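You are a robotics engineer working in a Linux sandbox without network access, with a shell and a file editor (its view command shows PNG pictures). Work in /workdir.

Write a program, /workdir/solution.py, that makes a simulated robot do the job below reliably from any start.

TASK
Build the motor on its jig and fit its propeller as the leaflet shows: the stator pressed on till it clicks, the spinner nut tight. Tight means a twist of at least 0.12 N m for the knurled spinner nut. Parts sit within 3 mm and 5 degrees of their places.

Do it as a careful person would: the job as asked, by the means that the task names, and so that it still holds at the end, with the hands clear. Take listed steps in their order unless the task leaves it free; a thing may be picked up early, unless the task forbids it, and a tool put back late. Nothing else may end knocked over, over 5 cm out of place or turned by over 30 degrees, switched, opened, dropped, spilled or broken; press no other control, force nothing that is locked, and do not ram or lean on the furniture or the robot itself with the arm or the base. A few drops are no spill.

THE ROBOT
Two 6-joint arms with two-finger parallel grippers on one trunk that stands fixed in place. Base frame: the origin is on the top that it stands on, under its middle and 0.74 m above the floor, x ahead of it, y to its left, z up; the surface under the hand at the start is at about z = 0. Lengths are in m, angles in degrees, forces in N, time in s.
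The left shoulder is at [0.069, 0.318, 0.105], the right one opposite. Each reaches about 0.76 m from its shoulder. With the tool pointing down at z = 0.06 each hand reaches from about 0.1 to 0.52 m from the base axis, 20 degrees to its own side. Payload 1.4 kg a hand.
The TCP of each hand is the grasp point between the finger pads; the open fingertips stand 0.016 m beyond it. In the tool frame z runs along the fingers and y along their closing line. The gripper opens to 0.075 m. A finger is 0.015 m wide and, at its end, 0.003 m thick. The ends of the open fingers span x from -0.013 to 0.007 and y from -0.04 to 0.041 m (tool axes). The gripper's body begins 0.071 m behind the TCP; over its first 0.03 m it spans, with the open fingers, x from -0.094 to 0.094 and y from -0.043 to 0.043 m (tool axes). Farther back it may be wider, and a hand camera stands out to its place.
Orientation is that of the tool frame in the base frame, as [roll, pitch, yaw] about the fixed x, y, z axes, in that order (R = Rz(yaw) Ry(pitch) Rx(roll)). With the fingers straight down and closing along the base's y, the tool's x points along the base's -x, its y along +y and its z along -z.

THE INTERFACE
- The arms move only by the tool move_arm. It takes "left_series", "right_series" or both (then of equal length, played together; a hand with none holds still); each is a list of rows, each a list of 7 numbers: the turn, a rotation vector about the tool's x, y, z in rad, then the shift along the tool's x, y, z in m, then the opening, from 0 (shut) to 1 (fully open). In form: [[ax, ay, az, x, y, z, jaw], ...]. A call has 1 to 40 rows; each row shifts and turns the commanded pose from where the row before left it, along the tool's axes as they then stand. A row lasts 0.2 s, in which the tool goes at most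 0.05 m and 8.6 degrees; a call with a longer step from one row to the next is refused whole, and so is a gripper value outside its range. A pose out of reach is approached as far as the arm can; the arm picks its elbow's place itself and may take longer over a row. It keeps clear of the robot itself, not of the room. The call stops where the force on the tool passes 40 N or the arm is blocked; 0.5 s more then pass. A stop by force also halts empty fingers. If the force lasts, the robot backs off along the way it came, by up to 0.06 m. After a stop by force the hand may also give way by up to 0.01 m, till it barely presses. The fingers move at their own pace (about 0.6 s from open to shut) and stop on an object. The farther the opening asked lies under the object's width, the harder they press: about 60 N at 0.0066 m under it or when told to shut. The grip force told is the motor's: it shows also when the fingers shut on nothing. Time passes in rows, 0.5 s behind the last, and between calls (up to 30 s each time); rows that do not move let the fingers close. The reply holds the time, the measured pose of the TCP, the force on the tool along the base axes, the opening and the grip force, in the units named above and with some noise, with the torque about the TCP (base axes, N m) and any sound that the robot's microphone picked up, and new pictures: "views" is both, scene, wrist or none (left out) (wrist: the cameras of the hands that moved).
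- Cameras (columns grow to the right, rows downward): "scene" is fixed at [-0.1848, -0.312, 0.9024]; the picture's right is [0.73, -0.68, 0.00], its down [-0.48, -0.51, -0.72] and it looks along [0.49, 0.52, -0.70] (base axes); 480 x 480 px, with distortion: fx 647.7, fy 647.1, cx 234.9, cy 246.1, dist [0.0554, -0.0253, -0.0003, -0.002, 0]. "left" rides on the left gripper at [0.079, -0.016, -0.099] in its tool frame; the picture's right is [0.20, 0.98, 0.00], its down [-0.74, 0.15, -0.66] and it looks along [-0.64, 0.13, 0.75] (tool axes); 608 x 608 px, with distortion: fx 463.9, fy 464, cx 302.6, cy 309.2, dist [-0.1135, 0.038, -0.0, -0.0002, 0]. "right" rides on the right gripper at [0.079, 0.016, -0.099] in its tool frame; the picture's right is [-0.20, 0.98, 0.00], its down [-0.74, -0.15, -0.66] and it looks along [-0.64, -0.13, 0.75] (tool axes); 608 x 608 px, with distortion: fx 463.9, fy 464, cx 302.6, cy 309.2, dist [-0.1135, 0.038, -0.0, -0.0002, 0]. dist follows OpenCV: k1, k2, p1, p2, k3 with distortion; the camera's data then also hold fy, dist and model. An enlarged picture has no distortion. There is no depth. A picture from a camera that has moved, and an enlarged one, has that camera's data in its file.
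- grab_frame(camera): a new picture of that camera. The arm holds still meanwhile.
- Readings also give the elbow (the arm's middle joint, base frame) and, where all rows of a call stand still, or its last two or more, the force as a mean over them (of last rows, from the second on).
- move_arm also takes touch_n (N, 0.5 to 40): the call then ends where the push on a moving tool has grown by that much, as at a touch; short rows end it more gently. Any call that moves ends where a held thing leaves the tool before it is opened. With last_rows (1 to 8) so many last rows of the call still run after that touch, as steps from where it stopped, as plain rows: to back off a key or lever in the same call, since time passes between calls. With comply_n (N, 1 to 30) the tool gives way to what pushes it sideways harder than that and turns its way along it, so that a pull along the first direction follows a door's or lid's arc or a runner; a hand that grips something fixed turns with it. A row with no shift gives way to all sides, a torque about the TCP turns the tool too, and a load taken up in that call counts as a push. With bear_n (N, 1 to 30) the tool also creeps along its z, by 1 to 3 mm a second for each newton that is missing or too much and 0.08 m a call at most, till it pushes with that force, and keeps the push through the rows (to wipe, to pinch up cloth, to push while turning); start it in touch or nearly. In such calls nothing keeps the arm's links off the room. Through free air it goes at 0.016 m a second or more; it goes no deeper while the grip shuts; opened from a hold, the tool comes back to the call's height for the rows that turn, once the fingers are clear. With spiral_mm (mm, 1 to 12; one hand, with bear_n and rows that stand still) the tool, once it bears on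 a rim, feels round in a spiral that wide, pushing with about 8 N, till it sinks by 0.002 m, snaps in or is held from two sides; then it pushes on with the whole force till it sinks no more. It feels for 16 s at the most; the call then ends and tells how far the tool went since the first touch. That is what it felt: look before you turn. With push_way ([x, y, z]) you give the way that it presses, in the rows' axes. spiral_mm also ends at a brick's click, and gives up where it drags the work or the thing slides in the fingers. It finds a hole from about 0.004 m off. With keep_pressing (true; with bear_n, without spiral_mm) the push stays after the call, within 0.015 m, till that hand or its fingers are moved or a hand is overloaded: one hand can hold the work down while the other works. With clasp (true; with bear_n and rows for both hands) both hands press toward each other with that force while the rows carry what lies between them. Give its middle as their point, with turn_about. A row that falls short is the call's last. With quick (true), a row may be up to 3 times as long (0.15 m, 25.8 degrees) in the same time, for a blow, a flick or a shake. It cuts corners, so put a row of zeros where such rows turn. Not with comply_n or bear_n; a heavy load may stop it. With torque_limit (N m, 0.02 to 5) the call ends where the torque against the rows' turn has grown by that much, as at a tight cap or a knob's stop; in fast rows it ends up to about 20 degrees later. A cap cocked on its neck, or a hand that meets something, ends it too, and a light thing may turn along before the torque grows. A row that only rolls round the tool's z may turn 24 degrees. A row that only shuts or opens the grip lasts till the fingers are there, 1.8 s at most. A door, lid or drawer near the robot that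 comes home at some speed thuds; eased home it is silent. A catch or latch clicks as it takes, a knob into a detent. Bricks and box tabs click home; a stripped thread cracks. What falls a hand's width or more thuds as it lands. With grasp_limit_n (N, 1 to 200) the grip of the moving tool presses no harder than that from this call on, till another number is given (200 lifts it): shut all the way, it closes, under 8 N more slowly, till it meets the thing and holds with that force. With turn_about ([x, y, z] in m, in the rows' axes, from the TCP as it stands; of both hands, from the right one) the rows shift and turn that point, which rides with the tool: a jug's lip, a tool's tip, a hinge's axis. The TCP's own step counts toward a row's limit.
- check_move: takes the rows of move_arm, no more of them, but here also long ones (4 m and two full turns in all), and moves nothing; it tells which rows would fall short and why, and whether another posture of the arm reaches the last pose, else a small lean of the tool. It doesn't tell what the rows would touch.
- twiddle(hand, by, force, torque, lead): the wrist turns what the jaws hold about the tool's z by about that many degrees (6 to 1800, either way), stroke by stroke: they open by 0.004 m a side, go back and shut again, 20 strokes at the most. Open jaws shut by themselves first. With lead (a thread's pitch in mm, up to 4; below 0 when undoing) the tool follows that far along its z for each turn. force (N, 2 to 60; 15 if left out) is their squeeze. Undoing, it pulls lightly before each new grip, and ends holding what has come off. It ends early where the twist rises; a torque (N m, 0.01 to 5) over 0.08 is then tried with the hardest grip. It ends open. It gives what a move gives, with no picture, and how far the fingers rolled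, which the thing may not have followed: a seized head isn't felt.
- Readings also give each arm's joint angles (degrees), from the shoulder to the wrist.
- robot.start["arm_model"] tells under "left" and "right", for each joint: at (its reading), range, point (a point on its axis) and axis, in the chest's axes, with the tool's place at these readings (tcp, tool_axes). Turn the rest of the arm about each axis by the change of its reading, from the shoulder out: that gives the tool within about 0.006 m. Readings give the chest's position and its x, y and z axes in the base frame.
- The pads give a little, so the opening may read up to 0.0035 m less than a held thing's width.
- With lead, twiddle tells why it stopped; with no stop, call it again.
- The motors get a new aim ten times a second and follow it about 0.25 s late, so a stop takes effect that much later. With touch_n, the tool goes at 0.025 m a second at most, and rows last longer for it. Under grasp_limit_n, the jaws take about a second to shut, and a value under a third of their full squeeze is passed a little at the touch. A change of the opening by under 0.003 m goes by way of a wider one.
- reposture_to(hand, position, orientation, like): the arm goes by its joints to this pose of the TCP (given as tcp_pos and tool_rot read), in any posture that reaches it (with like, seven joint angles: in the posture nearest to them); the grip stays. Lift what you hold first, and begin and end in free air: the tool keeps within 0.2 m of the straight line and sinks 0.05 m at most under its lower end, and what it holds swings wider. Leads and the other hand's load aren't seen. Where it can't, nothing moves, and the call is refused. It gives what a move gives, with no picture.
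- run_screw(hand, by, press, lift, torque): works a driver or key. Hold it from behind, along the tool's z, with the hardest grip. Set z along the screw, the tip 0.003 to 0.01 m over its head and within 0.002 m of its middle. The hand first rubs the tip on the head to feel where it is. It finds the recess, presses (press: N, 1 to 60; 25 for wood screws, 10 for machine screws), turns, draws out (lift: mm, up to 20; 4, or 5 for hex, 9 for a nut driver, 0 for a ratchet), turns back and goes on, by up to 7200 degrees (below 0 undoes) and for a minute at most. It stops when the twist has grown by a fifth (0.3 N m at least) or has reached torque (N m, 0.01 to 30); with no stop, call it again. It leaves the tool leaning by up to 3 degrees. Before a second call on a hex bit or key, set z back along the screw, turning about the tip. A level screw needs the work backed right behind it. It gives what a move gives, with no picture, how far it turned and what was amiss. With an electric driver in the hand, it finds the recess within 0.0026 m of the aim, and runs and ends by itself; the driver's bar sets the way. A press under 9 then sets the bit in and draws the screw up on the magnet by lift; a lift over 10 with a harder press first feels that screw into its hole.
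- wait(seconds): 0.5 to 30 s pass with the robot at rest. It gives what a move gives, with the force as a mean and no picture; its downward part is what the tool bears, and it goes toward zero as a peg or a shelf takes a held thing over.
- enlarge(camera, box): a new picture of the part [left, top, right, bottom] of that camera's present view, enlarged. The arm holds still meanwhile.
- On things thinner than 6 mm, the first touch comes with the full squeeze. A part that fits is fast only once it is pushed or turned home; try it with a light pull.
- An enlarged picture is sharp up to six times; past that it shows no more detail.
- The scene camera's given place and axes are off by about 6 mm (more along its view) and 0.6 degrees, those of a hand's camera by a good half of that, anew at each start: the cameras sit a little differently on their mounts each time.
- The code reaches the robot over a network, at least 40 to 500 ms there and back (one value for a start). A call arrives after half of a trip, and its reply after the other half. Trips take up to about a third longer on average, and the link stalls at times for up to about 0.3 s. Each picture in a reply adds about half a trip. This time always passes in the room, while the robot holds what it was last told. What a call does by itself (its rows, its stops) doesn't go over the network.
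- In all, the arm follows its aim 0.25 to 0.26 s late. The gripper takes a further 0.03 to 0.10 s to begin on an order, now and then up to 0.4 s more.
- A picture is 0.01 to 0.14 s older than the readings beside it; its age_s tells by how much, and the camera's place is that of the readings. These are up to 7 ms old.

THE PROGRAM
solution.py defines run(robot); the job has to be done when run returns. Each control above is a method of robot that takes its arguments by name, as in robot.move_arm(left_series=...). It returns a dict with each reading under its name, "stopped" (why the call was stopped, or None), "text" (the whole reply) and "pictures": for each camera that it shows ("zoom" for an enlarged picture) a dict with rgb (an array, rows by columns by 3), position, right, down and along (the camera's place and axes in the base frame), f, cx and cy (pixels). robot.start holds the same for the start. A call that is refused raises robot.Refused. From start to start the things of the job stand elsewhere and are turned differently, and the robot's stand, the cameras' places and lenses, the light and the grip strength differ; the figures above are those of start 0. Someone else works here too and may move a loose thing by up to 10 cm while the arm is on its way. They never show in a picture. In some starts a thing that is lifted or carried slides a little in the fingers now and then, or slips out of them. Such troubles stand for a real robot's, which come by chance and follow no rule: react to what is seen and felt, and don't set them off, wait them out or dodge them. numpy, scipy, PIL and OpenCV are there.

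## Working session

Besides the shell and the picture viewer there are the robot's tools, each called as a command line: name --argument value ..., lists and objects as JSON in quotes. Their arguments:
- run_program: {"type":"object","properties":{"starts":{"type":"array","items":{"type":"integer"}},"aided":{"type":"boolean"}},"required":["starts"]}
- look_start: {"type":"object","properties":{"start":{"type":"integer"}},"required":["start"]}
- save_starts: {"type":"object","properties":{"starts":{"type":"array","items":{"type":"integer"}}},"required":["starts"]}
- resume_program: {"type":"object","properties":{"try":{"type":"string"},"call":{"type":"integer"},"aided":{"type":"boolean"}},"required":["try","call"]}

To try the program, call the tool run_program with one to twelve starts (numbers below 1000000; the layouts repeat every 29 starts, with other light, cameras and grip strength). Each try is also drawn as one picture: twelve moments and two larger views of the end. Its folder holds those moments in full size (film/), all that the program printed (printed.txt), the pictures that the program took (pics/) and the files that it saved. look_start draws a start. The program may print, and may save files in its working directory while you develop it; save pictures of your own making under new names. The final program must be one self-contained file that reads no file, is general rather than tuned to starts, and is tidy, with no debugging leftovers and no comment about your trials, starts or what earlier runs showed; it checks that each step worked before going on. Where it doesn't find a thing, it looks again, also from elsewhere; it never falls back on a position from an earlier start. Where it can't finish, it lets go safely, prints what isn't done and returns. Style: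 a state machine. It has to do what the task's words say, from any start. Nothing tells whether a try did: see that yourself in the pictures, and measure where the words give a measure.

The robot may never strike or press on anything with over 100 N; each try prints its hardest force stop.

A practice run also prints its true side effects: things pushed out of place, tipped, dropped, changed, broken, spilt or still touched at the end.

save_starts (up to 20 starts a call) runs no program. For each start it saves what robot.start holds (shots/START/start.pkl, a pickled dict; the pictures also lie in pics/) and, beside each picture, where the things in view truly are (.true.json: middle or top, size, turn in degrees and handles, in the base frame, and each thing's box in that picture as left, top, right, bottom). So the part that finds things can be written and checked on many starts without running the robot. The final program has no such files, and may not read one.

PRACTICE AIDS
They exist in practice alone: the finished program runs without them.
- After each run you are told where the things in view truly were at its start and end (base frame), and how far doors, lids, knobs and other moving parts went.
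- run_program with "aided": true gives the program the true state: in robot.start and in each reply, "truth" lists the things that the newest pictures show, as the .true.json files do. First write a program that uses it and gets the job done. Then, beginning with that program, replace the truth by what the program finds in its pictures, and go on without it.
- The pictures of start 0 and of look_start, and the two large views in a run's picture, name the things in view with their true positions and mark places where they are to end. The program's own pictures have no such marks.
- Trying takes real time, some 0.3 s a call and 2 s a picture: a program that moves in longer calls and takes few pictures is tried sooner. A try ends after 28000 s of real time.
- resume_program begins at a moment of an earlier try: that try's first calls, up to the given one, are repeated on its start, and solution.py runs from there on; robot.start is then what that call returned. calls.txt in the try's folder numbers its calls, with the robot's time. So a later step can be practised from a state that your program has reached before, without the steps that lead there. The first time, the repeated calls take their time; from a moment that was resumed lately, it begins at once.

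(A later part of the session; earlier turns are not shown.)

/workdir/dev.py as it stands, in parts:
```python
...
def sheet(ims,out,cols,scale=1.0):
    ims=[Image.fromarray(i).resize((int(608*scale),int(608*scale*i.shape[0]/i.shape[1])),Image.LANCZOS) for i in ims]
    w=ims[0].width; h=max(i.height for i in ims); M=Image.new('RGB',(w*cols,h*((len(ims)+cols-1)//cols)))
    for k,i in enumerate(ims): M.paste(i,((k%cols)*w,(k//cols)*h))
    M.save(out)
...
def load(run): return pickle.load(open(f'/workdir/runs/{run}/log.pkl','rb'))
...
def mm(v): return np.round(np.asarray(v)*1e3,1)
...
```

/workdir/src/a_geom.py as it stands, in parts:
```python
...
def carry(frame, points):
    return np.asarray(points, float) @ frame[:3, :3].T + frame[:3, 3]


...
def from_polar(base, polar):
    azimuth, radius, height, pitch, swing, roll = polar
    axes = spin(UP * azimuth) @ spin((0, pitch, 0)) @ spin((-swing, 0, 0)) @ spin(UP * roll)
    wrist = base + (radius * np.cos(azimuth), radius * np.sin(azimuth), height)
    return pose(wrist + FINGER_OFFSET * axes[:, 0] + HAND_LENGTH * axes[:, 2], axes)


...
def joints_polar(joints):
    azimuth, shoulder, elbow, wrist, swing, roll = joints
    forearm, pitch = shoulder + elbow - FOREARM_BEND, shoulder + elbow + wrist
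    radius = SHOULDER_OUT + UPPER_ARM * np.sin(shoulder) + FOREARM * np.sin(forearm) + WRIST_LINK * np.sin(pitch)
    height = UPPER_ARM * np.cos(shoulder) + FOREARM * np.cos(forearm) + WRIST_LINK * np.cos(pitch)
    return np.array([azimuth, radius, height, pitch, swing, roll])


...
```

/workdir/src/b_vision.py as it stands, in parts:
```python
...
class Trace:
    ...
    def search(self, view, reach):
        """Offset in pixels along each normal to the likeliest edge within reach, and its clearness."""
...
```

View /workdir/start0/pics/000_scene.png

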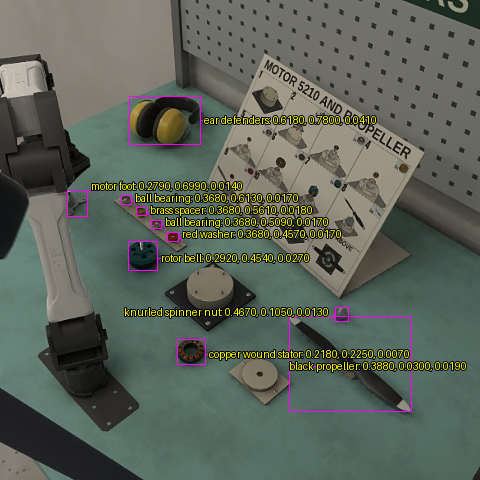

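```bash
cd /workdir && cat t22.py | head -60; cat t23.py | head -40; cat t24.py | head -40; cat xl.py | head -30; cat mont.py; python3 - <<'E'
import pickle
D=pickle.load(open('v/survey2.pkl','rb'))
for k,(J,L) in D.items(): print(k,J[:3,3].round(3),len(L),[ (e['tag'],e['side'][0]) for e in L][:40])
e=D[1][1][0]; print(e.keys(), e['pic'].keys(), e['truth'][:2], e['found'])
E
```

```text
exec(open('dev.py').read())
S=pickle.load(open('v/survey2.pkl','rb')); G=gripper(.075)
def tones(rgb):
    l=np.log(rgb+8.); return np.stack([l[...,0]-l[...,1],l[...,2]-l[...,1],l.mean(-1)],-1)
def ring(r,z,n=12,ph=0): a=ph*DEG+np.arange(n)*2*np.pi/n; return np.c_[r*np.cos(a),r*np.sin(a),0*a+z]*MM
faces=dict(foot=dict(arm=ring(27,4,4),disc=ring(18,4,8),gap=ring(33,0,4,45)),bearing=dict(seal=ring(6.7,6),),spacer=dict(top=ring(8,8)),stator=dict(coil=ring(17.8,14),hole=ring(5,5,4)),bell=dict(top=ring(24.5,28),btw=ring(17,28,6,30)),
 propeller=dict(blade=np.array([(0,y,5) for y in(-90,-60,-30,30,60,90)])*MM,tip=np.array([(0,y,5) for y in(-117,117)])*MM),washer=dict(top=ring(7,5)),nut=dict(body=np.r_[ring(4,14,6)],out=ring(30,0)),jig=dict(plate=ring(60,7,4,45),top=ring(20,35),out=ring(80,0,4)))
acc={}; B=[]
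for s,(JT,D) in S.items():
  for d in D:
    if not d.get('found'): continue
    v=View(d['pic'],d['tool']@d['mount']); T=tones(v.smooth[::4,::4]).reshape(-1,3); m=(T[:,0]<-.15)&(T[:,2]>3.9); b=np.median(T[m],0); B.append(b)
    for k,F,sup in d['found']:
        for f,P in faces[k].items():
            P=carry(F,P); p=v.project(P); ok=v.shows(p)&~hidden_by([(G,d['tool'])],P,v.eye)
            acc.setdefault((k,f),[]).append((tones(v.colours(p[None])[0])-b)[ok])
print('bench',np.percentile(B,[0,10,50,90,100],axis=0).T.round(2))
for k,a in acc.items():
    a=np.concatenate(a); print(k,len(a),*np.percentile(a,[5,25,50,75,95],axis=0).T.round(2))
exec(open('dev.py').read())
S=pickle.load(open('v/survey2.pkl','rb')); G=gripper(.075); C=[]
for s,(JT,D) in S.items():
  for d in D:
    for k,F,sup in d.get('found',[]):
        if k!='propeller': continue
        v=View(d['pic'],d['tool']@d['mount']); P=carry(F,[(x,y,.005) for x in(-.02,.02) for y in np.linspace(-.135,.135,9)])
        if v.shows(v.project(P)).all() and not hidden_by([(G,d['tool'])],P,v.eye).any(): C.append((v.scale(F[:3,3])*unit(v.eye-F[:3,3])[2]**2,v,F,s))
C.sort(key=lambda c:-c[0]); ims=[]
for q,v,F,s in C[:5]:
    y,x=np.meshgrid(np.arange(-140,140,1/6),np.arange(-25,25,1/6)); p=v.project(carry(F,np.stack([x,y,0*x+5],-1)*MM))
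    im=cv2.remap(v.rgb,np.float32(p),None,cv2.INTER_CUBIC); im=np.clip(im*1.4,0,255).astype(np.uint8)
    for t in range(-140,140,10): cv2.line(im,((t+140)*6,0),((t+140)*6,299),(255,255,0) if t%50 else(255,0,0),1) if t%20==0 or t%50==0 else 0
    for t in(-10,0,10): cv2.line(im,(0,(t+25)*6),(1679,(t+25)*6),(0,255,255),1)
    cv2.putText(im,f'{s} eye {mm(carry(inverse(F),v.eye))}',(5,20),0,.6,(255,255,255),2); ims.append(im)
Image.fromarray(np.vstack(ims)).save('v/a.jpg')
exec(open('dev.py').read())
def hand_points(opening):
    def box(xs,ys,zs): return [(x,y,z) for x in xs for y in ys for z in zs]
    half=opening/MM/2; pts=[]
    for z,back,front,thick in((16,-6,6,3.5),(2,-17,7,6),(-12,-29,7.5,8.5),(-30,-41,9,16),(-48,-52,11,23),(-66,-64,13,30)):
        pts+=box(np.linspace(back,front,4),(-half-thick,-half,half,half+thick),(z,))
    pts+=box((-94,-70),(-43,0,43),(-45,-71))+box((-60,-20,20),(-45,0,45),(-70,-100))+box((64,94),(-31,31),(-84,-114))+box((-80,-8),(-35,35),(-130,-166,-210))
    return np.array(pts)*MM
ims=[]
for s,side in((9,'left'),(3,'left'),(10,'left'),(11,'left'),(12,'left'),(5,'left')):
    S=pickle.load(open(f'shots/{s}/start.pkl','rb')); v=View(S['pictures']['scene']); T=read_pose(S,side); p=v.project(carry(T,hand_points(.075))); c=v.project(carry(T,(-.01,0,-.08))); h=int(.15*v.scale(T[:3,3]))
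    im=cv2.resize(cv2.getRectSubPix(v.rgb,(2*h,2*h),tuple(map(float,c))),(608,608),interpolation=cv2.INTER_CUBIC); im=np.clip(im*1.8,0,255).astype(np.uint8)
    for q in (p-c)*304/h+304: cv2.circle(im,tuple(map(int,q)),2,(255,0,0),-1)
    ims.append(im)
sheet(ims,'v/a.jpg',3,1)

import pickle
np.set_printoptions(precision=4, suppress=True, linewidth=200)
BASE={'left':np.array([0.06,0.3,0.105]),'right':np.array([0.06,-0.3,0.105])}
def read_pose(r,h): return pose(r[h+'_tcp_pos'],Rotation.from_euler('xyz',r[h+'_tool_rot'],degrees=True).as_matrix())
def proj(pic,P):
    d=np.asarray(P)-pic['position']; z=d@pic['along']; u=(d@pic['right'])/z; v=(d@pic['down'])/z
    k=pic.get('dist'); s=1
    if k is not None: r2=u*u+v*v; s=1+k[0]*r2+k[1]*r2*r2
    return np.stack([pic['cx']+pic['f']*u*s,pic['cy']+pic.get('fy',pic['f'])*v*s],-1),z
def zbox(uv,half,size=608):
    half=min(max(half,size/12+1),size/2)
    c=np.clip(uv,half,size-half); return [c[0]-half,c[1]-half,c[0]+half,c[1]+half]
class X:
    def __init__(s, robot):
        s.robot=robot; s.r=robot.start; s.log=[]; s.jaw={'left':1.0,'right':1.0}
    def T(s,h): return read_pose(s.r,h)
    def play(s,h,path,still=0,**kw):
        rows=[]; a=s.T(h)
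        for b in path:
            d=inverse(a)@b; rows.append([*map(float,spin_vector(d[:3,:3])),*map(float,d[:3,3]),s.jaw[h]]); a=b
        rows+=[[0,0,0,0,0,0,s.jaw[h]]]*still
        for i in range(0,len(rows),40):
            s.r=s.robot.move_arm(**{h+'_series':rows[i:i+40]},**kw)
            if s.r['stopped']: print('STOP',s.r['stopped']); break
        return s.r
    def go(s,h,T,step=0.035,n=None,**kw):
        a=to_polar(BASE[h],s.T(h)); b=to_polar(BASE[h],T)
        if polar_slack(b)<1: print('UNREACHABLE',T[:3,3],polar_slack(b)); return None
        fine=[from_polar(BASE[h],a+(b-a)*t) for t in np.linspace(0,1,11)]
import sys
from PIL import Image
def mont(files, out, cols=3, scale=1.0):
    ims=[Image.open(f).convert('RGB') for f in files]
    ims=[i.resize((int(i.width*scale),int(i.height*scale)),Image.LANCZOS) for i in ims]
    w=max(i.width for i in ims); h=max(i.height for i in ims)
    rows=(len(ims)+cols-1)//cols
    M=Image.new('RGB',(w*cols,h*rows))
    for k,i in enumerate(ims): M.paste(i,((k%cols)*w,(k//cols)*h))
    M.save(out)
if __name__=='__main__':
    mont(sys.argv[4:], sys.argv[1], int(sys.argv[2]), float(sys.argv[3]))
1 [ 0.278 -0.1    0.   ] 25 [('A', 'l'), ('A', 'l'), ('A', 'l'), ('A', 'l'), ('A', 'l'), ('B', 'l'), ('B', 'l'), ('B', 'l'), ('B', 'l'), ('J', 'l'), ('J', 'l'), ('J', 'l'), ('A', 'r'), ('A', 'r'), ('A', 'r'), ('A', 'r'), ('A', 'r'), ('B', 'r'), ('B', 'r'), ('B', 'r'), ('B', 'r'), ('J', 'r'), ('J', 'r'), ('J', 'r'), ('J', 'r')]
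13 [0.338 0.086 0.   ] 25 [('A', 'l'), ('A', 'l'), ('A', 'l'), ('A', 'l'), ('A', 'l'), ('B', 'l'), ('B', 'l'), ('B', 'l'), ('B', 'l'), ('J', 'l'), ('J', 'l'), ('J', 'l'), ('J', 'l'), ('A', 'r'), ('A', 'r'), ('A', 'r'), ('A', 'r'), ('A', 'r'), ('B', 'r'), ('B', 'r'), ('B', 'r'), ('B', 'r'), ('J', 'r'), ('J', 'r'), ('J', 'r')]
0 [0.328 0.3   0.   ] 25 [('A', 'l'), ('A', 'l'), ('A', 'l'), ('A', 'l'), ('A', 'l'), ('B', 'l'), ('B', 'l'), ('B', 'l'), ('B', 'l'), ('J', 'l'), ('J', 'l'), ('J', 'l'), ('J', 'l'), ('A', 'r'), ('A', 'r'), ('A', 'r'), ('A', 'r'), ('A', 'r'), ('B', 'r'), ('B', 'r'), ('B', 'r'), ('B', 'r'), ('J', 'r'), ('J', 'r'), ('J', 'r')]
10 [ 0.328 -0.15   0.   ] 25 [('A', 'l'), ('A', 'l'), ('A', 'l'), ('A', 'l'), ('A', 'l'), ('B', 'l'), ('B', 'l'), ('B', 'l'), ('B', 'l'), ('J', 'l'), ('J', 'l'), ('J', 'l'), ('A', 'r'), ('A', 'r'), ('A', 'r'), ('A', 'r'), ('A', 'r'), ('B', 'r'), ('B', 'r'), ('B', 'r'), ('B', 'r'), ('J', 'r'), ('J', 'r'), ('J', 'r'), ('J', 'r')]
14 [ 0.328 -0.05   0.   ] 25 [('A', 'l'), ('A', 'l'), ('A', 'l'), ('A', 'l'), ('A', 'l'), ('B', 'l'), ('B', 'l'), ('B', 'l'), ('B', 'l'), ('J', 'l'), ('J', 'l'), ('J', 'l'), ('A', 'r'), ('A', 'r'), ('A', 'r'), ('A', 'r'), ('A', 'r'), ('B', 'r'), ('B', 'r'), ('B', 'r'), ('B', 'r'), ('J', 'r'), ('J', 'r'), ('J', 'r'), ('J', 'r')]
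15 [0.278 0.2   0.   ] 23 [('A', 'l'), ('A', 'l'), ('A', 'l'), ('A', 'l'), ('A', 'l'), ('B', 'l'), ('B', 'l'), ('B', 'l'), ('B', 'l'), ('J', 'l'), ('J', 'l'), ('A', 'r'), ('A', 'r'), ('A', 'r'), ('A', 'r'), ('A', 'r'), ('B', 'r'), ('B', 'r'), ('B', 'r'), ('B', 'r'), ('J', 'r'), ('J', 'r'), ('J', 'r')]
19 [0.278 0.25  0.   ] 23 [('A', 'l'), ('A', 'l'), ('A', 'l'), ('A', 'l'), ('A', 'l'), ('B', 'l'), ('B', 'l'), ('B', 'l'), ('B', 'l'), ('J', 'l'), ('J', 'l'), ('A', 'r'), ('A', 'r'), ('A', 'r'), ('A', 'r'), ('A', 'r'), ('B', 'r'), ('B', 'r'), ('B', 'r'), ('B', 'r'), ('J', 'r'), ('J', 'r'), ('J', 'r')]
2 [ 0.328 -0.05   0.   ] 25 [('A', 'l'), ('A', 'l'), ('A', 'l'), ('A', 'l'), ('A', 'l'), ('B', 'l'), ('B', 'l'), ('B', 'l'), ('B', 'l'), ('J', 'l'), ('J', 'l'), ('J', 'l'), ('A', 'r'), ('A', 'r'), ('A', 'r'), ('A', 'r'), ('A', 'r'), ('B', 'r'), ('B', 'r'), ('B', 'r'), ('B', 'r'), ('J', 'r'), ('J', 'r'), ('J', 'r'), ('J', 'r')]
3 [0.278 0.25  0.   ] 23 [('A', 'l'), ('A', 'l'), ('A', 'l'), ('A', 'l'), ('A', 'l'), ('B', 'l'), ('B', 'l'), ('B', 'l'), ('B', 'l'), ('J', 'l'), ('J', 'l'), ('A', 'r'), ('A', 'r'), ('A', 'r'), ('A', 'r'), ('A', 'r'), ('B', 'r'), ('B', 'r'), ('B', 'r'), ('B', 'r'), ('J', 'r'), ('J', 'r'), ('J', 'r')]
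4 [ 0.328 -0.05   0.   ] 25 [('A', 'l'), ('A', 'l'), ('A', 'l'), ('A', 'l'), ('A', 'l'), ('B', 'l'), ('B', 'l'), ('B', 'l'), ('B', 'l'), ('J', 'l'), ('J', 'l'), ('J', 'l'), ('A', 'r'), ('A', 'r'), ('A', 'r'), ('A', 'r'), ('A', 'r'), ('B', 'r'), ('B', 'r'), ('B', 'r'), ('B', 'r'), ('J', 'r'), ('J', 'r'), ('J', 'r'), ('J', 'r')]
8 [ 0.328 -0.15   0.   ] 25 [('A', 'l'), ('A', 'l'), ('A', 'l'), ('A', 'l'), ('A', 'l'), ('B', 'l'), ('B', 'l'), ('B', 'l'), ('B', 'l'), ('J', 'l'), ('J', 'l'), ('J', 'l'), ('A', 'r'), ('A', 'r'), ('A', 'r'), ('A', 'r'), ('A', 'r'), ('B', 'r'), ('B', 'r'), ('B', 'r'), ('B', 'r'), ('J', 'r'), ('J', 'r'), ('J', 'r'), ('J', 'r')]
dict_keys(['tag', 'side', 'pic', 'read', 'joints', 'mount', 'truth', 't', 'tool', 'found']) dict_keys(['position', 'right', 'down', 'along', 'f', 'cx', 'cy', 'fy', 'dist', 'model', 'age_s', 'rgb']) [{'name': 'motor foot', 'centre': [0.025, 0.136, 0.014], 'size': [0.079, 0.079, 0.028], 'yaw': 79.0, 'tilt': 0, 'foot_top_z': [0.0, 0.028]}, {'name': 'ball bearing', 'centre': [0.318, 0.213, 0.017], 'size': [0.019, 0.019, 0.006], 'yaw': -90.0, 'tilt': 0, 'foot_top_z': [0.014, 0.02]}] [('bearing', array([[-7.11739064e-08,  9.99999988e-01, -1.52674714e-04,
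         3.23568901e-01],
       [-9.99999949e-01, -1.20114922e-07, -3.20557457e-04,
         2.14605654e-01],
       [-3.20557471e-04,  1.52674683e-04,  9.99999937e-01,
         1.39877149e-02],
       [ 0.00000000e+00,  0.00000000e+00,  0.00000000e+00,
         1.00000000e+00]]), 0.5926934709526409), ('bearing', array([[ 1.52110246e-07,  9.99999994e-01, -1.09112234e-04,
         3.21518863e-01],
       [-9.99999915e-01,  1.07104652e-07, -4.12470539e-04,
         1.08119752e-01],
       [-4.12470525e-04,  1.09112287e-04,  9.99999909e-01,
         1.39835252e-02],
       [ 0.00000000e+00,  0.00000000e+00,  0.00000000e+00,
         1.00000000e+00]]), 0.5952935905458652), ('spacer', array([[ 1.02974451e-07,  9.99999915e-01,  4.11808765e-04,
         3.23774224e-01],
       [-9.99999995e-01,  1.42779602e-07, -9.66592828e-05,
         1.60890684e-01],
       [-9.66593334e-05, -4.11808753e-04,  9.99999911e-01,
         1.38938273e-02],
       [ 0.00000000e+00,  0.00000000e+00,  0.00000000e+00,
         1.00000000e+00]]), 0.8378218822571758), ('washer', array([[ 3.85594759e-06,  9.99999245e-01,  1.22918440e-03,
         3.21282204e-01],
       [-9.99999980e-01,  4.10118036e-06, -1.99506070e-04,
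         5.51572872e-02],
       [-1.99510961e-04, -1.22918360e-03,  9.99999225e-01,
         1.43307788e-02],
       [ 0.00000000e+00,  0.00000000e+00,  0.00000000e+00,
         1.00000000e+00]]), 0.7718849357964467), ('stator', array([[ 6.68536981e-01, -7.43678365e-01, -8.91304834e-04,
         2.43676434e-01],
       [ 7.43678538e-01,  6.68537358e-01, -1.85219555e-04,
         1.21361873e-01],
       [ 7.33614354e-04, -5.39018154e-04,  9.99999586e-01,
         5.58344812e-05],
       [ 0.00000000e+00,  0.00000000e+00,  0.00000000e+00,
         1.00000000e+00]]), 0.6365641419943877), ('jig', array([[ 9.99831926e-01,  1.79782929e-02, -3.59169859e-03,
         2.78753877e-01],
       [-1.79875640e-02,  9.99834918e-01, -2.56583502e-03,
        -1.02864574e-01],
       [ 3.54497634e-03,  2.63000968e-03,  9.99990258e-01,
         1.38845914e-04],
       [ 0.00000000e+00,  0.00000000e+00,  0.00000000e+00,
         1.00000000e+00]]), 0.7930257011516975)]
```

```bash
cd /workdir && python3 - <<'E'
exec(open('dev.py').read())
D=pickle.load(open('v/survey2.pkl','rb'))
L=D[1][1]
sheet([np.asarray(e['pic']['rgb']) for e in L if e['tag']!='J'][:18],'v/a.png',6,0.5)
E
```

```text
(no output)
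```

View /workdir/v/a.png

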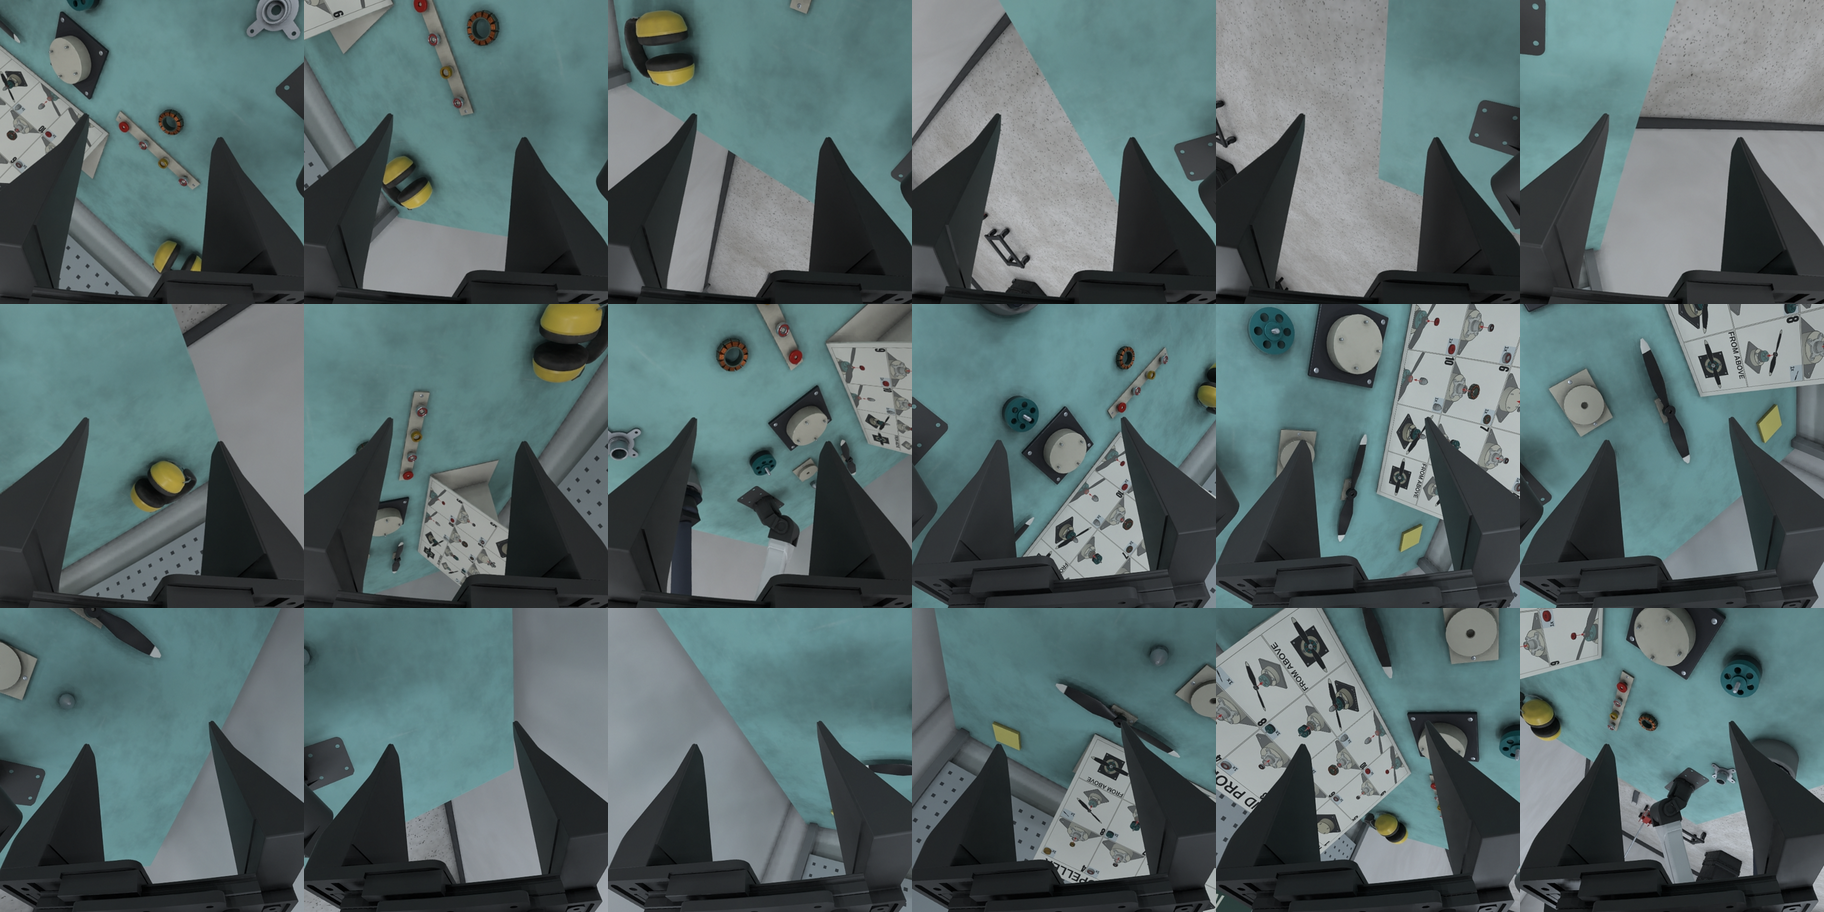

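```bash
cd /workdir && python3 - <<'E'
exec(open('dev.py').read())
ims=[]
for s in range(20):
    S=pickle.load(open(f'shots/{s}/start.pkl','rb')); p=S['pictures']['scene']; print(s,np.round(p['position'],2),np.round(p['along'],2),round(p['f']))
    ims.append(np.asarray(p['rgb']))
sheet(ims,'v/a.jpg',5,0.62)
E
```

```text
0 [-0.18 -0.31  0.9 ] [ 0.49  0.52 -0.7 ] 648
1 [-0.33  0.43  0.86] [ 0.48 -0.47 -0.74] 627
2 [-0.12 -0.55  0.87] [ 0.45  0.5  -0.74] 545
3 [-0.28  0.98  0.46] [ 0.58 -0.69 -0.43] 618
4 [ 0.05 -0.07  1.03] [ 0.25  0.05 -0.97] 586
5 [-0.03 -0.58  0.8 ] [ 0.24  0.65 -0.72] 481
6 [-0.17  0.37  0.93] [ 0.34 -0.34 -0.88] 508
7 [-0.13  1.2   0.59] [ 0.29 -0.88 -0.38] 648
8 [-0.17  0.41  0.79] [ 0.45 -0.54 -0.71] 648
9 [-0.32  1.    0.44] [ 0.58 -0.74 -0.34] 571
10 [-0.44  0.37  0.66] [ 0.69 -0.51 -0.51] 601
11 [0.09 0.86 0.33] [ 0.16 -0.96 -0.24] 498
12 [-0.29  0.92  0.38] [ 0.63 -0.71 -0.33] 648
13 [0.17 0.97 0.36] [ 0.22 -0.93 -0.29] 620
14 [-0.29  0.39  0.78] [ 0.61 -0.42 -0.67] 648
15 [-0.09 -0.42  0.93] [ 0.31  0.57 -0.76] 575
16 [-0.43  0.34  0.62] [ 0.76 -0.44 -0.49] 573
17 [-0.06 -0.56  0.82] [ 0.28  0.62 -0.73] 493
18 [-0.37  0.96  0.43] [ 0.59 -0.72 -0.37] 518
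19 [-0.24  0.91  0.4 ] [ 0.6  -0.72 -0.34] 633
```

View /workdir/v/a.jpg

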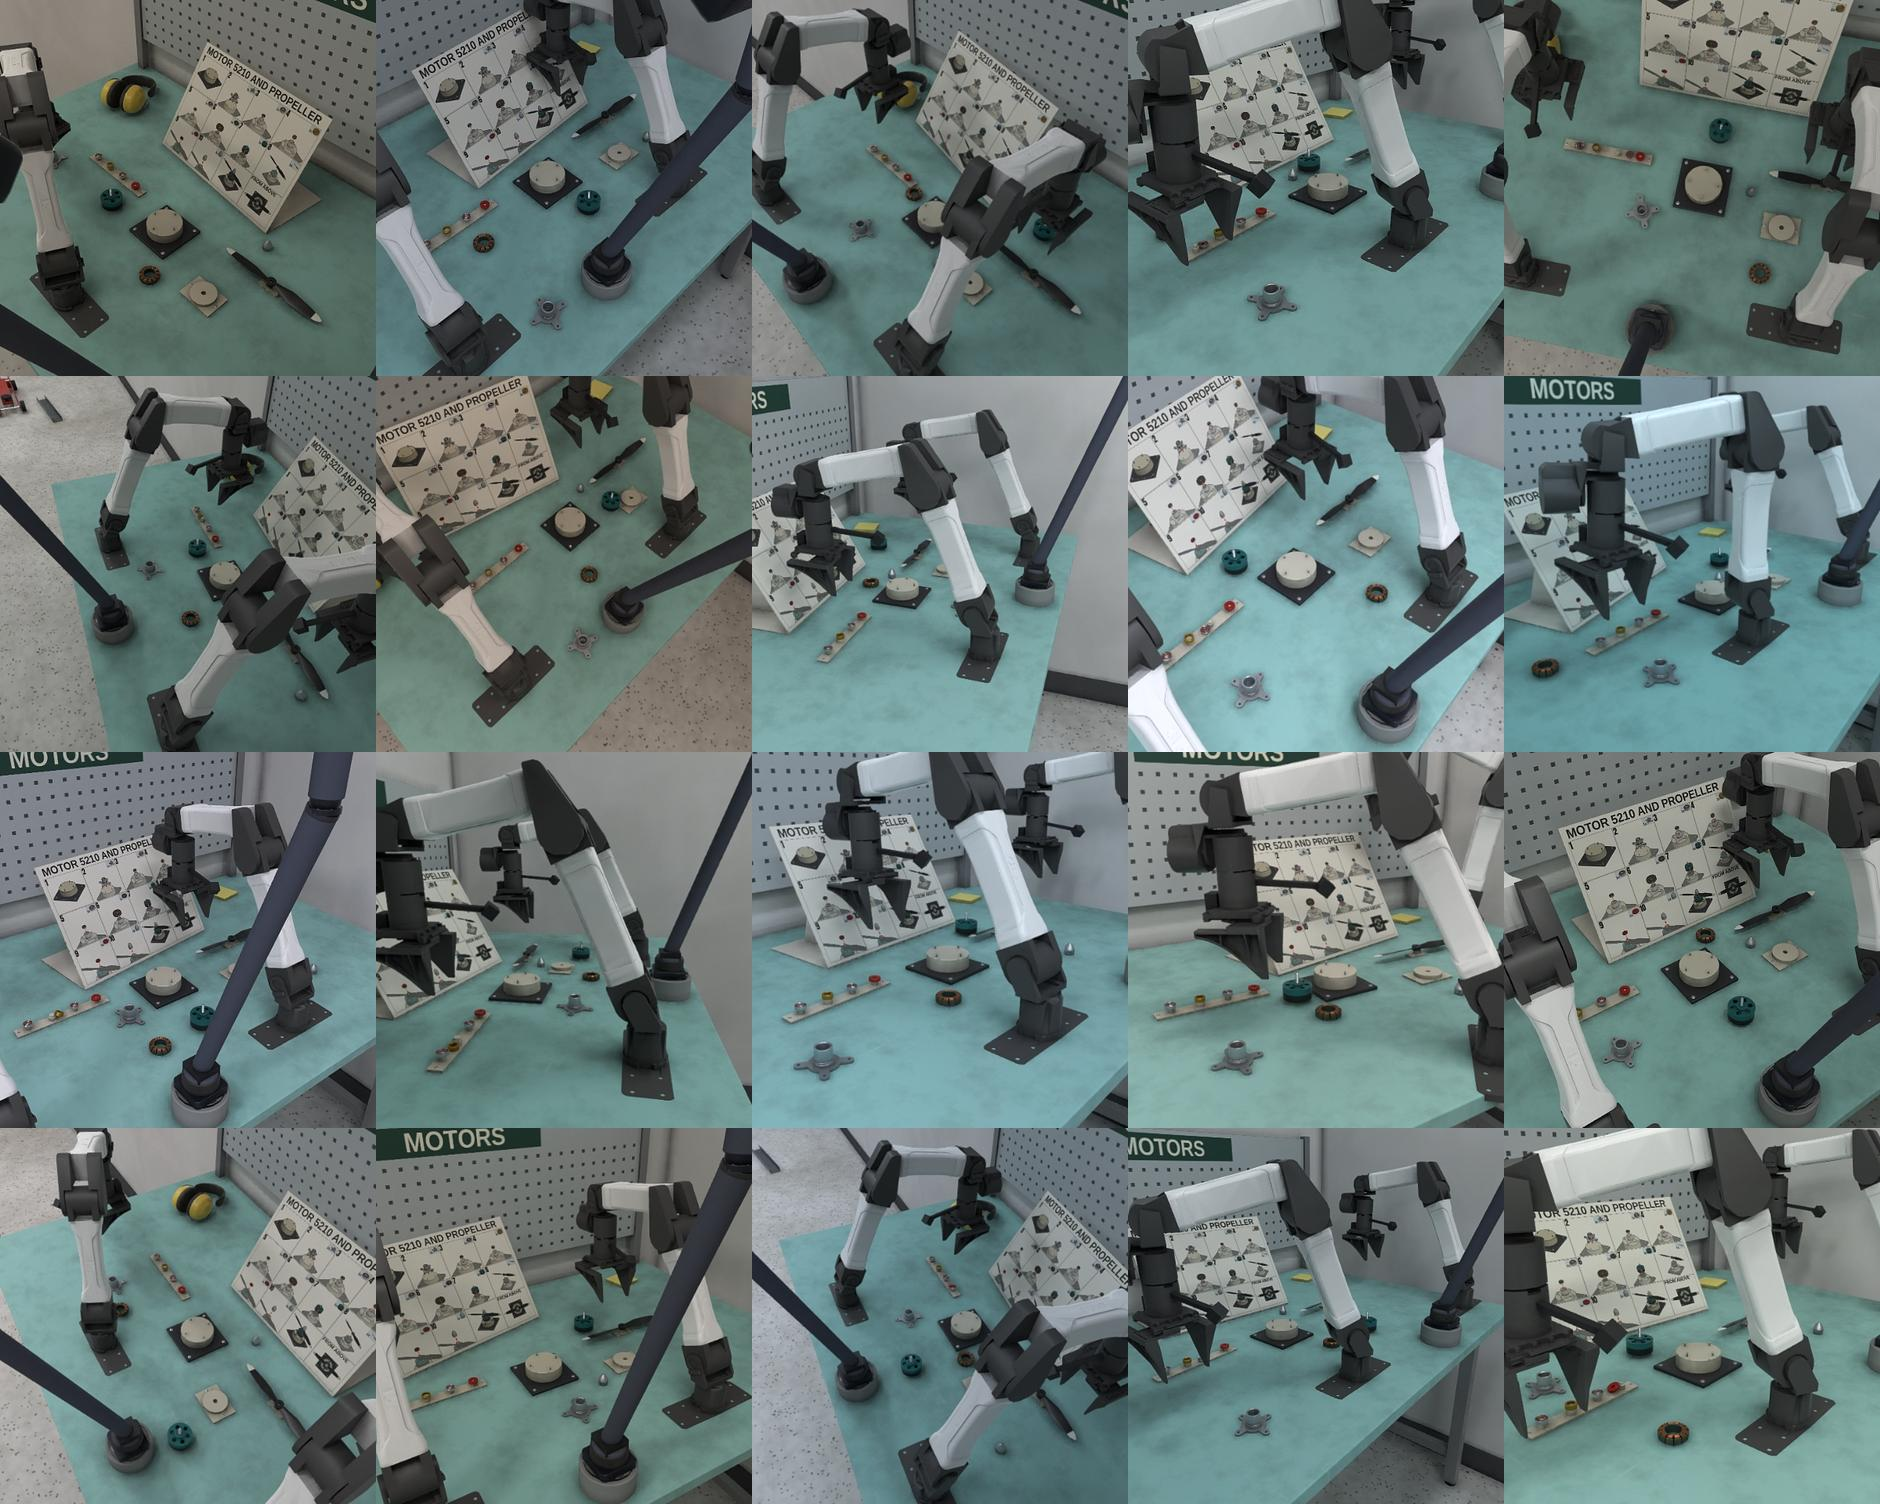

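```bash
cd /workdir && python3 - <<'E'
import glob,re,numpy as np
acc={}
for f in glob.glob('runs/01[2-9]*/out.txt'):
    for l in open(f):
        m=re.search(r'see (held )? ?(\w+) .*sup ([\d.]+) ([\d.]+)',l)
        if m: acc.setdefault((m[2],m[1] or ''),[]).append((float(m[3]),float(m[4])))
for k,a in sorted(acc.items()): a=np.array(a); print(k,len(a),np.percentile(a[:,0],[0,5,50,95]).round(2),np.percentile(a[:,1],[0,5,50]).round(2))
E
python3 - <<'E'
exec(open('/workdir/dev.py').read())
b=np.array([.06,.3,.105])
for lean in(32,20,5):
  for roll in(0,112):
    T=from_polar(b,joints_polar(np.radians([0,-10,108-lean,82,0,roll]))); print(lean,roll,mm(T[:3,3]-b*[1,1,0]),mm(carry(T,(.079,0,-.099))-b*[1,1,0]),mm(carry(T,(-.155,0,-.125))-b*[1,1,0]))
E
grep -h "REL\|=====" runs/018_start0/out.txt 2>/dev/null | cut -c1-150 | head -60; ls runs | tail -50 | tr '\n' ' '
```

```text
('after', '') 3 [0.74 0.74 0.76 0.78] [0.87 0.87 0.89]
('bearing', '') 57 [0.96 0.97 0.97 0.98] [1. 1. 1.]
('bearing', 'held ') 117 [0.17 0.33 0.95 0.96] [0.7  0.76 0.79]
('bell', '') 70 [0.19 0.54 0.63 0.85] [0.61 0.63 0.73]
('bell', 'held ') 73 [0.11 0.18 0.83 0.84] [0.9  0.9  0.92]
('foot', '') 30 [0.86 0.88 0.9  0.92] [0.93 0.96 1.  ]
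('foot', 'held ') 63 [0.41 0.69 0.85 0.92] [0.81 0.81 0.85]
('jig', '') 97 [0.64 0.74 0.82 0.89] [0.64 0.69 0.77]
('nut', '') 27 [0.8  0.81 0.88 0.9 ] [1. 1. 1.]
('nut', 'held ') 46 [0.11 0.31 0.88 0.93] [0.67 0.67 0.76]
('propeller', '') 30 [0.83 0.84 0.88 0.9 ] [1. 1. 1.]
('propeller', 'held ') 95 [0.71 0.75 0.86 0.94] [0.66 0.67 0.69]
('seat', '') 750 [0.42 0.51 0.67 0.78] [0.4  0.46 0.63]
('spacer', '') 27 [0.89 0.89 0.93 0.94] [1. 1. 1.]
('spacer', 'held ') 42 [0.64 0.72 0.98 0.99] [0.63 0.63 0.65]
('stator', '') 33 [0.01 0.02 0.9  0.91] [1. 1. 1.]
('stator', 'held ') 393 [0.02 0.18 0.86 0.88] [0.69 0.83 0.98]
('washer', '') 27 [0.73 0.81 0.96 0.97] [1. 1. 1.]
('washer', 'held ') 55 [0.82 0.97 0.99 0.99] [0.6  0.61 0.63]
32 0 [263.6   0.  292.3] [144.1   0.  334.4] [328.8   0.  480.5]
32 112 [314.9  40.8 324.4] [287.5 114.  424. ] [ 199.4 -102.9  399.6]
20 0 [242.2   0.  233.8] [134.1   0.  299.8] [345.1   0.  404.2]
20 112 [299.   40.8 254.4] [293.  114.  357.6] [ 201.7 -102.9  352. ]
5 0 [199.1   0.  168.9] [111.7   0.  260.6] [342.6   0.  306.9]
5 112 [259.3  40.8 174.1] [280.2 114.  275.3] [ 190.6 -102.9  293.6]
===== foot
REL foot arrive [-0.4 -0.1 53.9] [-0.  -0.1] yaw -0.1 held [ 1.9  0.2 30.4] [-2.5 -0.5] F [2.1, 0.6, 0.0]
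REL foot hover [ 3.3  0.8 49.8] [-0.6 -0. ] yaw -0.1 held [ 1.9  0.2 30.4] [-2.5 -0.5] F [-0.3, 0.6, 1.9]
REL foot tap0  [ 1.3  0.  43.5] [-0.4 -0. ] yaw -0.2 held [ 1.9  0.1 30.4] [-2.6 -0.4] F [2.5, 0.2, 7.7]
REL foot tap1  [ 0.5  1.1 43.4] [-0.   0.1] yaw -0.1 held [ 2.   0.1 30.3] [-2.8 -0.4] F [3.2, -0.7, 7.8]
REL foot tap2  [-0.1  0.1 36.5] [-0.2  0.1] yaw -0.1 held [ 2.1  0.1 30.3] [-2.9 -0.4] F [-0.5, 0.4, 1.1]
REL foot  [-0.2 -0.  35.6] [-0.2  0.1] yaw -0.1 held [ 2.2  0.1 30.2] [-2.9 -0.4] F [1.3, -0.1, 5.7]
===== bearing
REL bearing arrive [ 0.2 -0.6 73.8] [ 0.3 -0.5] yaw -35.8 held [-0.2  0.2 18.3] [ 1.5 -2.9] F [0.8, -0.4, 1.7]
REL bearing hover [-0.5  3.4 67.2] [ 0.2 -0.3] yaw -35.5 held [-0.2  0.2 18.3] [ 1.6 -3. ] F [1.3, 0.3, 0.5]
REL bearing tap0  [-0.2  0.3 60.9] [-0. -0.] yaw -35.5 held [-0.3  0.2 18.4] [ 1.5 -2.8] F [2.1, 1.3, 3.0]
===== spacer
REL spacer arrive [-0.1 -0.8 75.4] [-0.3 -0.6] yaw -41.7 held [-0.3  0.  19.1] [ 0.8 -0.5] F [1.2, -0.2, 1.0]
REL spacer hover [ 0.7  3.8 67.8] [ 0.1 -0.1] yaw -42.0 held [-0.3  0.1 19.2] [ 0.7 -0.5] F [-0.1, 0.3, 1.7]
REL spacer tap0  [ 1.1  0.8 62.9] [0.1 0.1] yaw -42.0 held [-0.4  0.  19.3] [ 0.7 -0.2] F [2.1, 0.4, 5.3]
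REL spacer tap1  [ 1.3  0.1 58.5] [-1. -0.] yaw -42.1 held [-1.2  0.1 20.2] [ 1.9 -0.4] F [3.0, 1.5, 2.7]
===== bearing
REL bearing arrive [-1.4 -1.6 73.5] [ 0.6 -0.5] yaw 42.6 held [ 1.1  0.1 18.4] [-1.5 -1.6] F [1.5, 0.0, 0.5]
REL bearing hover [ 0.9  1.5 66.8] [-0.4 -0.1] yaw 42.9 held [ 1.1  0.1 18.4] [-1.5 -1.6] F [1.1, 0.7, 0.8]
REL bearing tap0  [-0.5  0.1 60.4] [-0.5  0.2] yaw 43.1 held [ 0.9  0.1 18.6] [-1.4 -1.4] F [1.1, 0.2, 1.6]
===== stator
REL stator arrive [-2.3  1.  78.3] [ 0.1 -0.7] yaw 21.8 held [-4.6  2.8 26.8] [-1.1 -0.3] F [-0.6, 1.3, 0.4]
REL stator above [ 5.2  2.1 72. ] [ 4.5 -0.2] yaw 20.3 held [-5.5  4.6 26.8] [-0.9 -0.2] F [-0.7, 0.0, -0.5]
REL stator hover [ 3.1  1.4 67.4] [ 5.2 -0.8] yaw 20.7 held [-4.6  4.7 27.5] [-1.5 -0.8] F [1.4, -0.3, 0.4]
REL stator touch [-0.   0.5 58.6] [ 5.5 -0.6] yaw 20.6 held [-2.8  4.6 27.7] [-1.7 -0.6] F [1.2, 0.8, 2.2]
REL stator slid [-4.8 -1.4 53.9] [ 6. -1.] yaw 20.4 held [-5.2  2.7 28.4] [-1.7 -0.9] F [2.3, -0.7, -0.8]
REL stator level [-2.4 -0.7 53.3] [ 0.6 -0.9] yaw 19.0 held [-6.4  3.5 27.8] [-1.1 -1. ] F [2.8, 1.0, 1.2]
REL stator above [-2.3 -0.8 72.5] [-0.2  5.3] yaw 18.1 held [-3.8  2.3 28. ] [-1.1 -0.2] F [0.5, 0.1, -1.3]
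REL stator hover [ 1.3  6.1 74.7] [-0.8  5.3] yaw 18.0 held [-2.8  3.1 28.9] [-1.6 -0.1] F [0.3, -0.4, 1.4]
REL stator touch [ 0.6  2.7 57.8] [-0.5  5.4] yaw 17.7 held [-1.7  3.8 29.1] [-1.9 -0. ] F [0.7, 1.2, 0.6]
REL stator slid [ 0.4 -3.4 54.1] [-0.2  5.3] yaw 17.6 held [-1.7  3.9 30. ] [-2.  -0.1] F [0.1, 1.5, 0.8]
REL stator level [ 0.  -2.6 51.1] [0.1 1.1] yaw 17.9 held [-2.   6.4 30.1] [-1.9 -0.2] F [-0.4, 0.4, 0.1]
REL stator above [-6.5  0.8 70.7] [-4.8 -0.2] yaw 18.4 held [ 0.5  6.3 30.1] [-1.9  0.1] F [4.2, -0.7, 2.0]
REL stator hover [-1.6  0.4 72.2] [-6.1 -0.3] yaw 17.8 held [ 0.5  5.4 30.1] [-1.6  0.1] F [0.9, 0.5, 0.6]
REL stator touch [-3.  -0.2 58.7] [-5.7  0.2] yaw 17.3 held [ 2.3  6.1 29.6] [-2.   0.5] F [0.2, 0.5, 0.8]
REL stator slid [ 0.6 -1.5 53.9] [-4.8  0.9] yaw 17.1 held [ 0.9  4.8 29.9] [-2.1  1.2] F [-2.7, 0.4, -1.0]
REL stator level [-0.6 -1.2 51.9] [-0.9  1.5] yaw 17.7 held [ 2.5  5.  30.5] [-1.4  1.9] F [-3.3, -0.7, -2.6]
REL stator above [-1.9 -0.1 74.1] [ 0.3 -5. ] yaw 17.4 held [ 4.4  7.1 31.2] [-2.   1.9] F [1.5, 1.0, 1.5]
REL stator hover [-4.4 -3.4 68.4] [ 0.8 -5.1] yaw 17.0 held [ 7.9  6.1 30.1] [-2.7  2.1] F [-0.2, -0.7, 1.5]
REL stator touch [-1.6 -1.6 58.7] [ 1.  -5.2] yaw 17.3 held [ 7.7  7.  30.9] [-2.9  1.9] F [0.2, 1.1, 1.7]
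REL stator slid [-2.  -0.6 55.6] [ 1.4 -5.6] yaw 17.5 held [ 6.8  4.3 30.2] [-3.1  1.5] F [-0.8, -1.0, 0.0]
REL stator level [ 0.1  1.9 53.1] [ 1.2 -1.8] yaw 17.4 held [ 5.4  6.1 29.7] [-2.7  1.3] F [0.4, -0.4, 0.4]
REL stator above [-0.1  0.4 72. ] [ 5.8 -0.9] yaw 17.5 held [ 7.6  6.3 30.2] [-3.4  0.7] F [-1.9, -0.4, -0.7]
REL stator hover [ 1.   2.8 70.2] [ 5.  -0.7] yaw 17.2 held [10.2  5.  30.1] [-3.   0.9] F [-0.3, 1.7, 1.5]
REL stator touch [-0.7  0.8 58.1] [ 4.7 -1.2] yaw 17.2 held [12.3  4.5 30.9] [-2.7  0.3] F [-0.1, -0.5, 1.0]
REL stator slid [-8.5 -1.5 49.4] [ 6.3 -1.8] yaw 17.0 held [11.2  2.1 31.7] [-3.1 -0.2] F [3.5, -0.4, -0.3]
REL stator level [-8.9 -3.5 48.2] [ 1.7 -2.1] yaw 17.4 held [12.9  0.3 31.3] [-3.3 -0.7] F [2.9, 0.4, 0.1]
REL stator above [-0.8  3.1 76.1] [-0.2  4.3] yaw 16.7 held [12.4  2.8 30.6] [-3.5 -1.3] F [-0.9, -1.2, -0.9]
REL stator hover [ 0.4  7.9 71.4] [-1.3  4.2] yaw 16.3 held [13.3  4.9 30. ] [-2.9 -1.4] F [-0.3, 0.0, 1.2]
REL stator touch [-1.7  1.9 59.9] [-1.1  4.4] yaw 17.1 held [14.5  3.9 29.9] [-3.1 -1.2] F [0.5, -0.2, 1.1]
REL stator slid [-2.2 -5.3 57.3] [-0.9  4.7] yaw 17.1 held [15.7  3.9 30.2] [-3.4 -1. ] F [-0.6, 0.3, 1.0]
REL stator level [ 0.4 -5.1 54.1] [-1.1  0.9] yaw 16.8 held [12.7  4.7 30.7] [-2.9 -0.3] F [0.3, 0.7, 0.9]
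REL stator above [-4.1  1.3 72. ] [-4.6 -0.5] yaw 17.3 held [13.6  6.7 30.9] [-3.3 -0.1] F [2.3, 0.3, 0.1]
REL stator hover [-2.3  2.4 69.6] [-5.5  0.1] yaw 17.3 held [13.9  7.9 30.7] [-2.9  0.4] F [2.1, 0.2, 0.4]
REL stator touch [-4.5  0.6 60.5] [-4.8  0.2] yaw 17.1 held [16.8  8.7 30.4] [-3.8  0.5] F [-0.3, 1.7, 0.3]
REL stator slid [ 0.6  0.5 54.5] [-3.8  0.1] yaw 17.5 held [14.1  8.7 30.6] [-4.1  0.4] F [-2.3, 0.3, -0.7]
REL stator level [ 1.2  2.1 53.3] [1.1 0. ] yaw 17.8 held [14.1 10.4 29.7] [-4.5  0.5] F [0.2, 0.8, 0.3]
REL stator above [-0.9 -2.4 72.2] [ 0.8 -5.3] yaw 17.8 held [15.8 11.2 30. ] [-5.3  0.6] F [2.3, 0.3, 0.4]
REL stator hover [-5.1 -2.  69.5] [ 1.7 -5.2] yaw 18.6 held [19.2 11.5 29.7] [-6.1  0.8] F [1.2, 0.1, -0.2]
REL stator touch [-5.  -0.6 62.4] [ 1.6 -5.2] yaw 18.2 held [22.2 12.4 29.2] [-6.7  0.7] F [-0.3, -0.7, 0.8]
002_start0 003_start0 004_start0 005_start0 006_start0 007_start0 007_start2 008_start0 008_start2 009_start0 010_start0 011_start0 012_start0 013_start0 013_start2 014_start0 015_start0 016_start0 016_start29 017_start0 017_start29 017_start58 018_start0 018_start29 018_start58 019_start0 019_start29 019_start58 019_start87 020_start1 020_start13 021_start0 021_start10 021_start14 021_start15 021_start19 021_start2 021_start3 021_start4 021_start8 
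```

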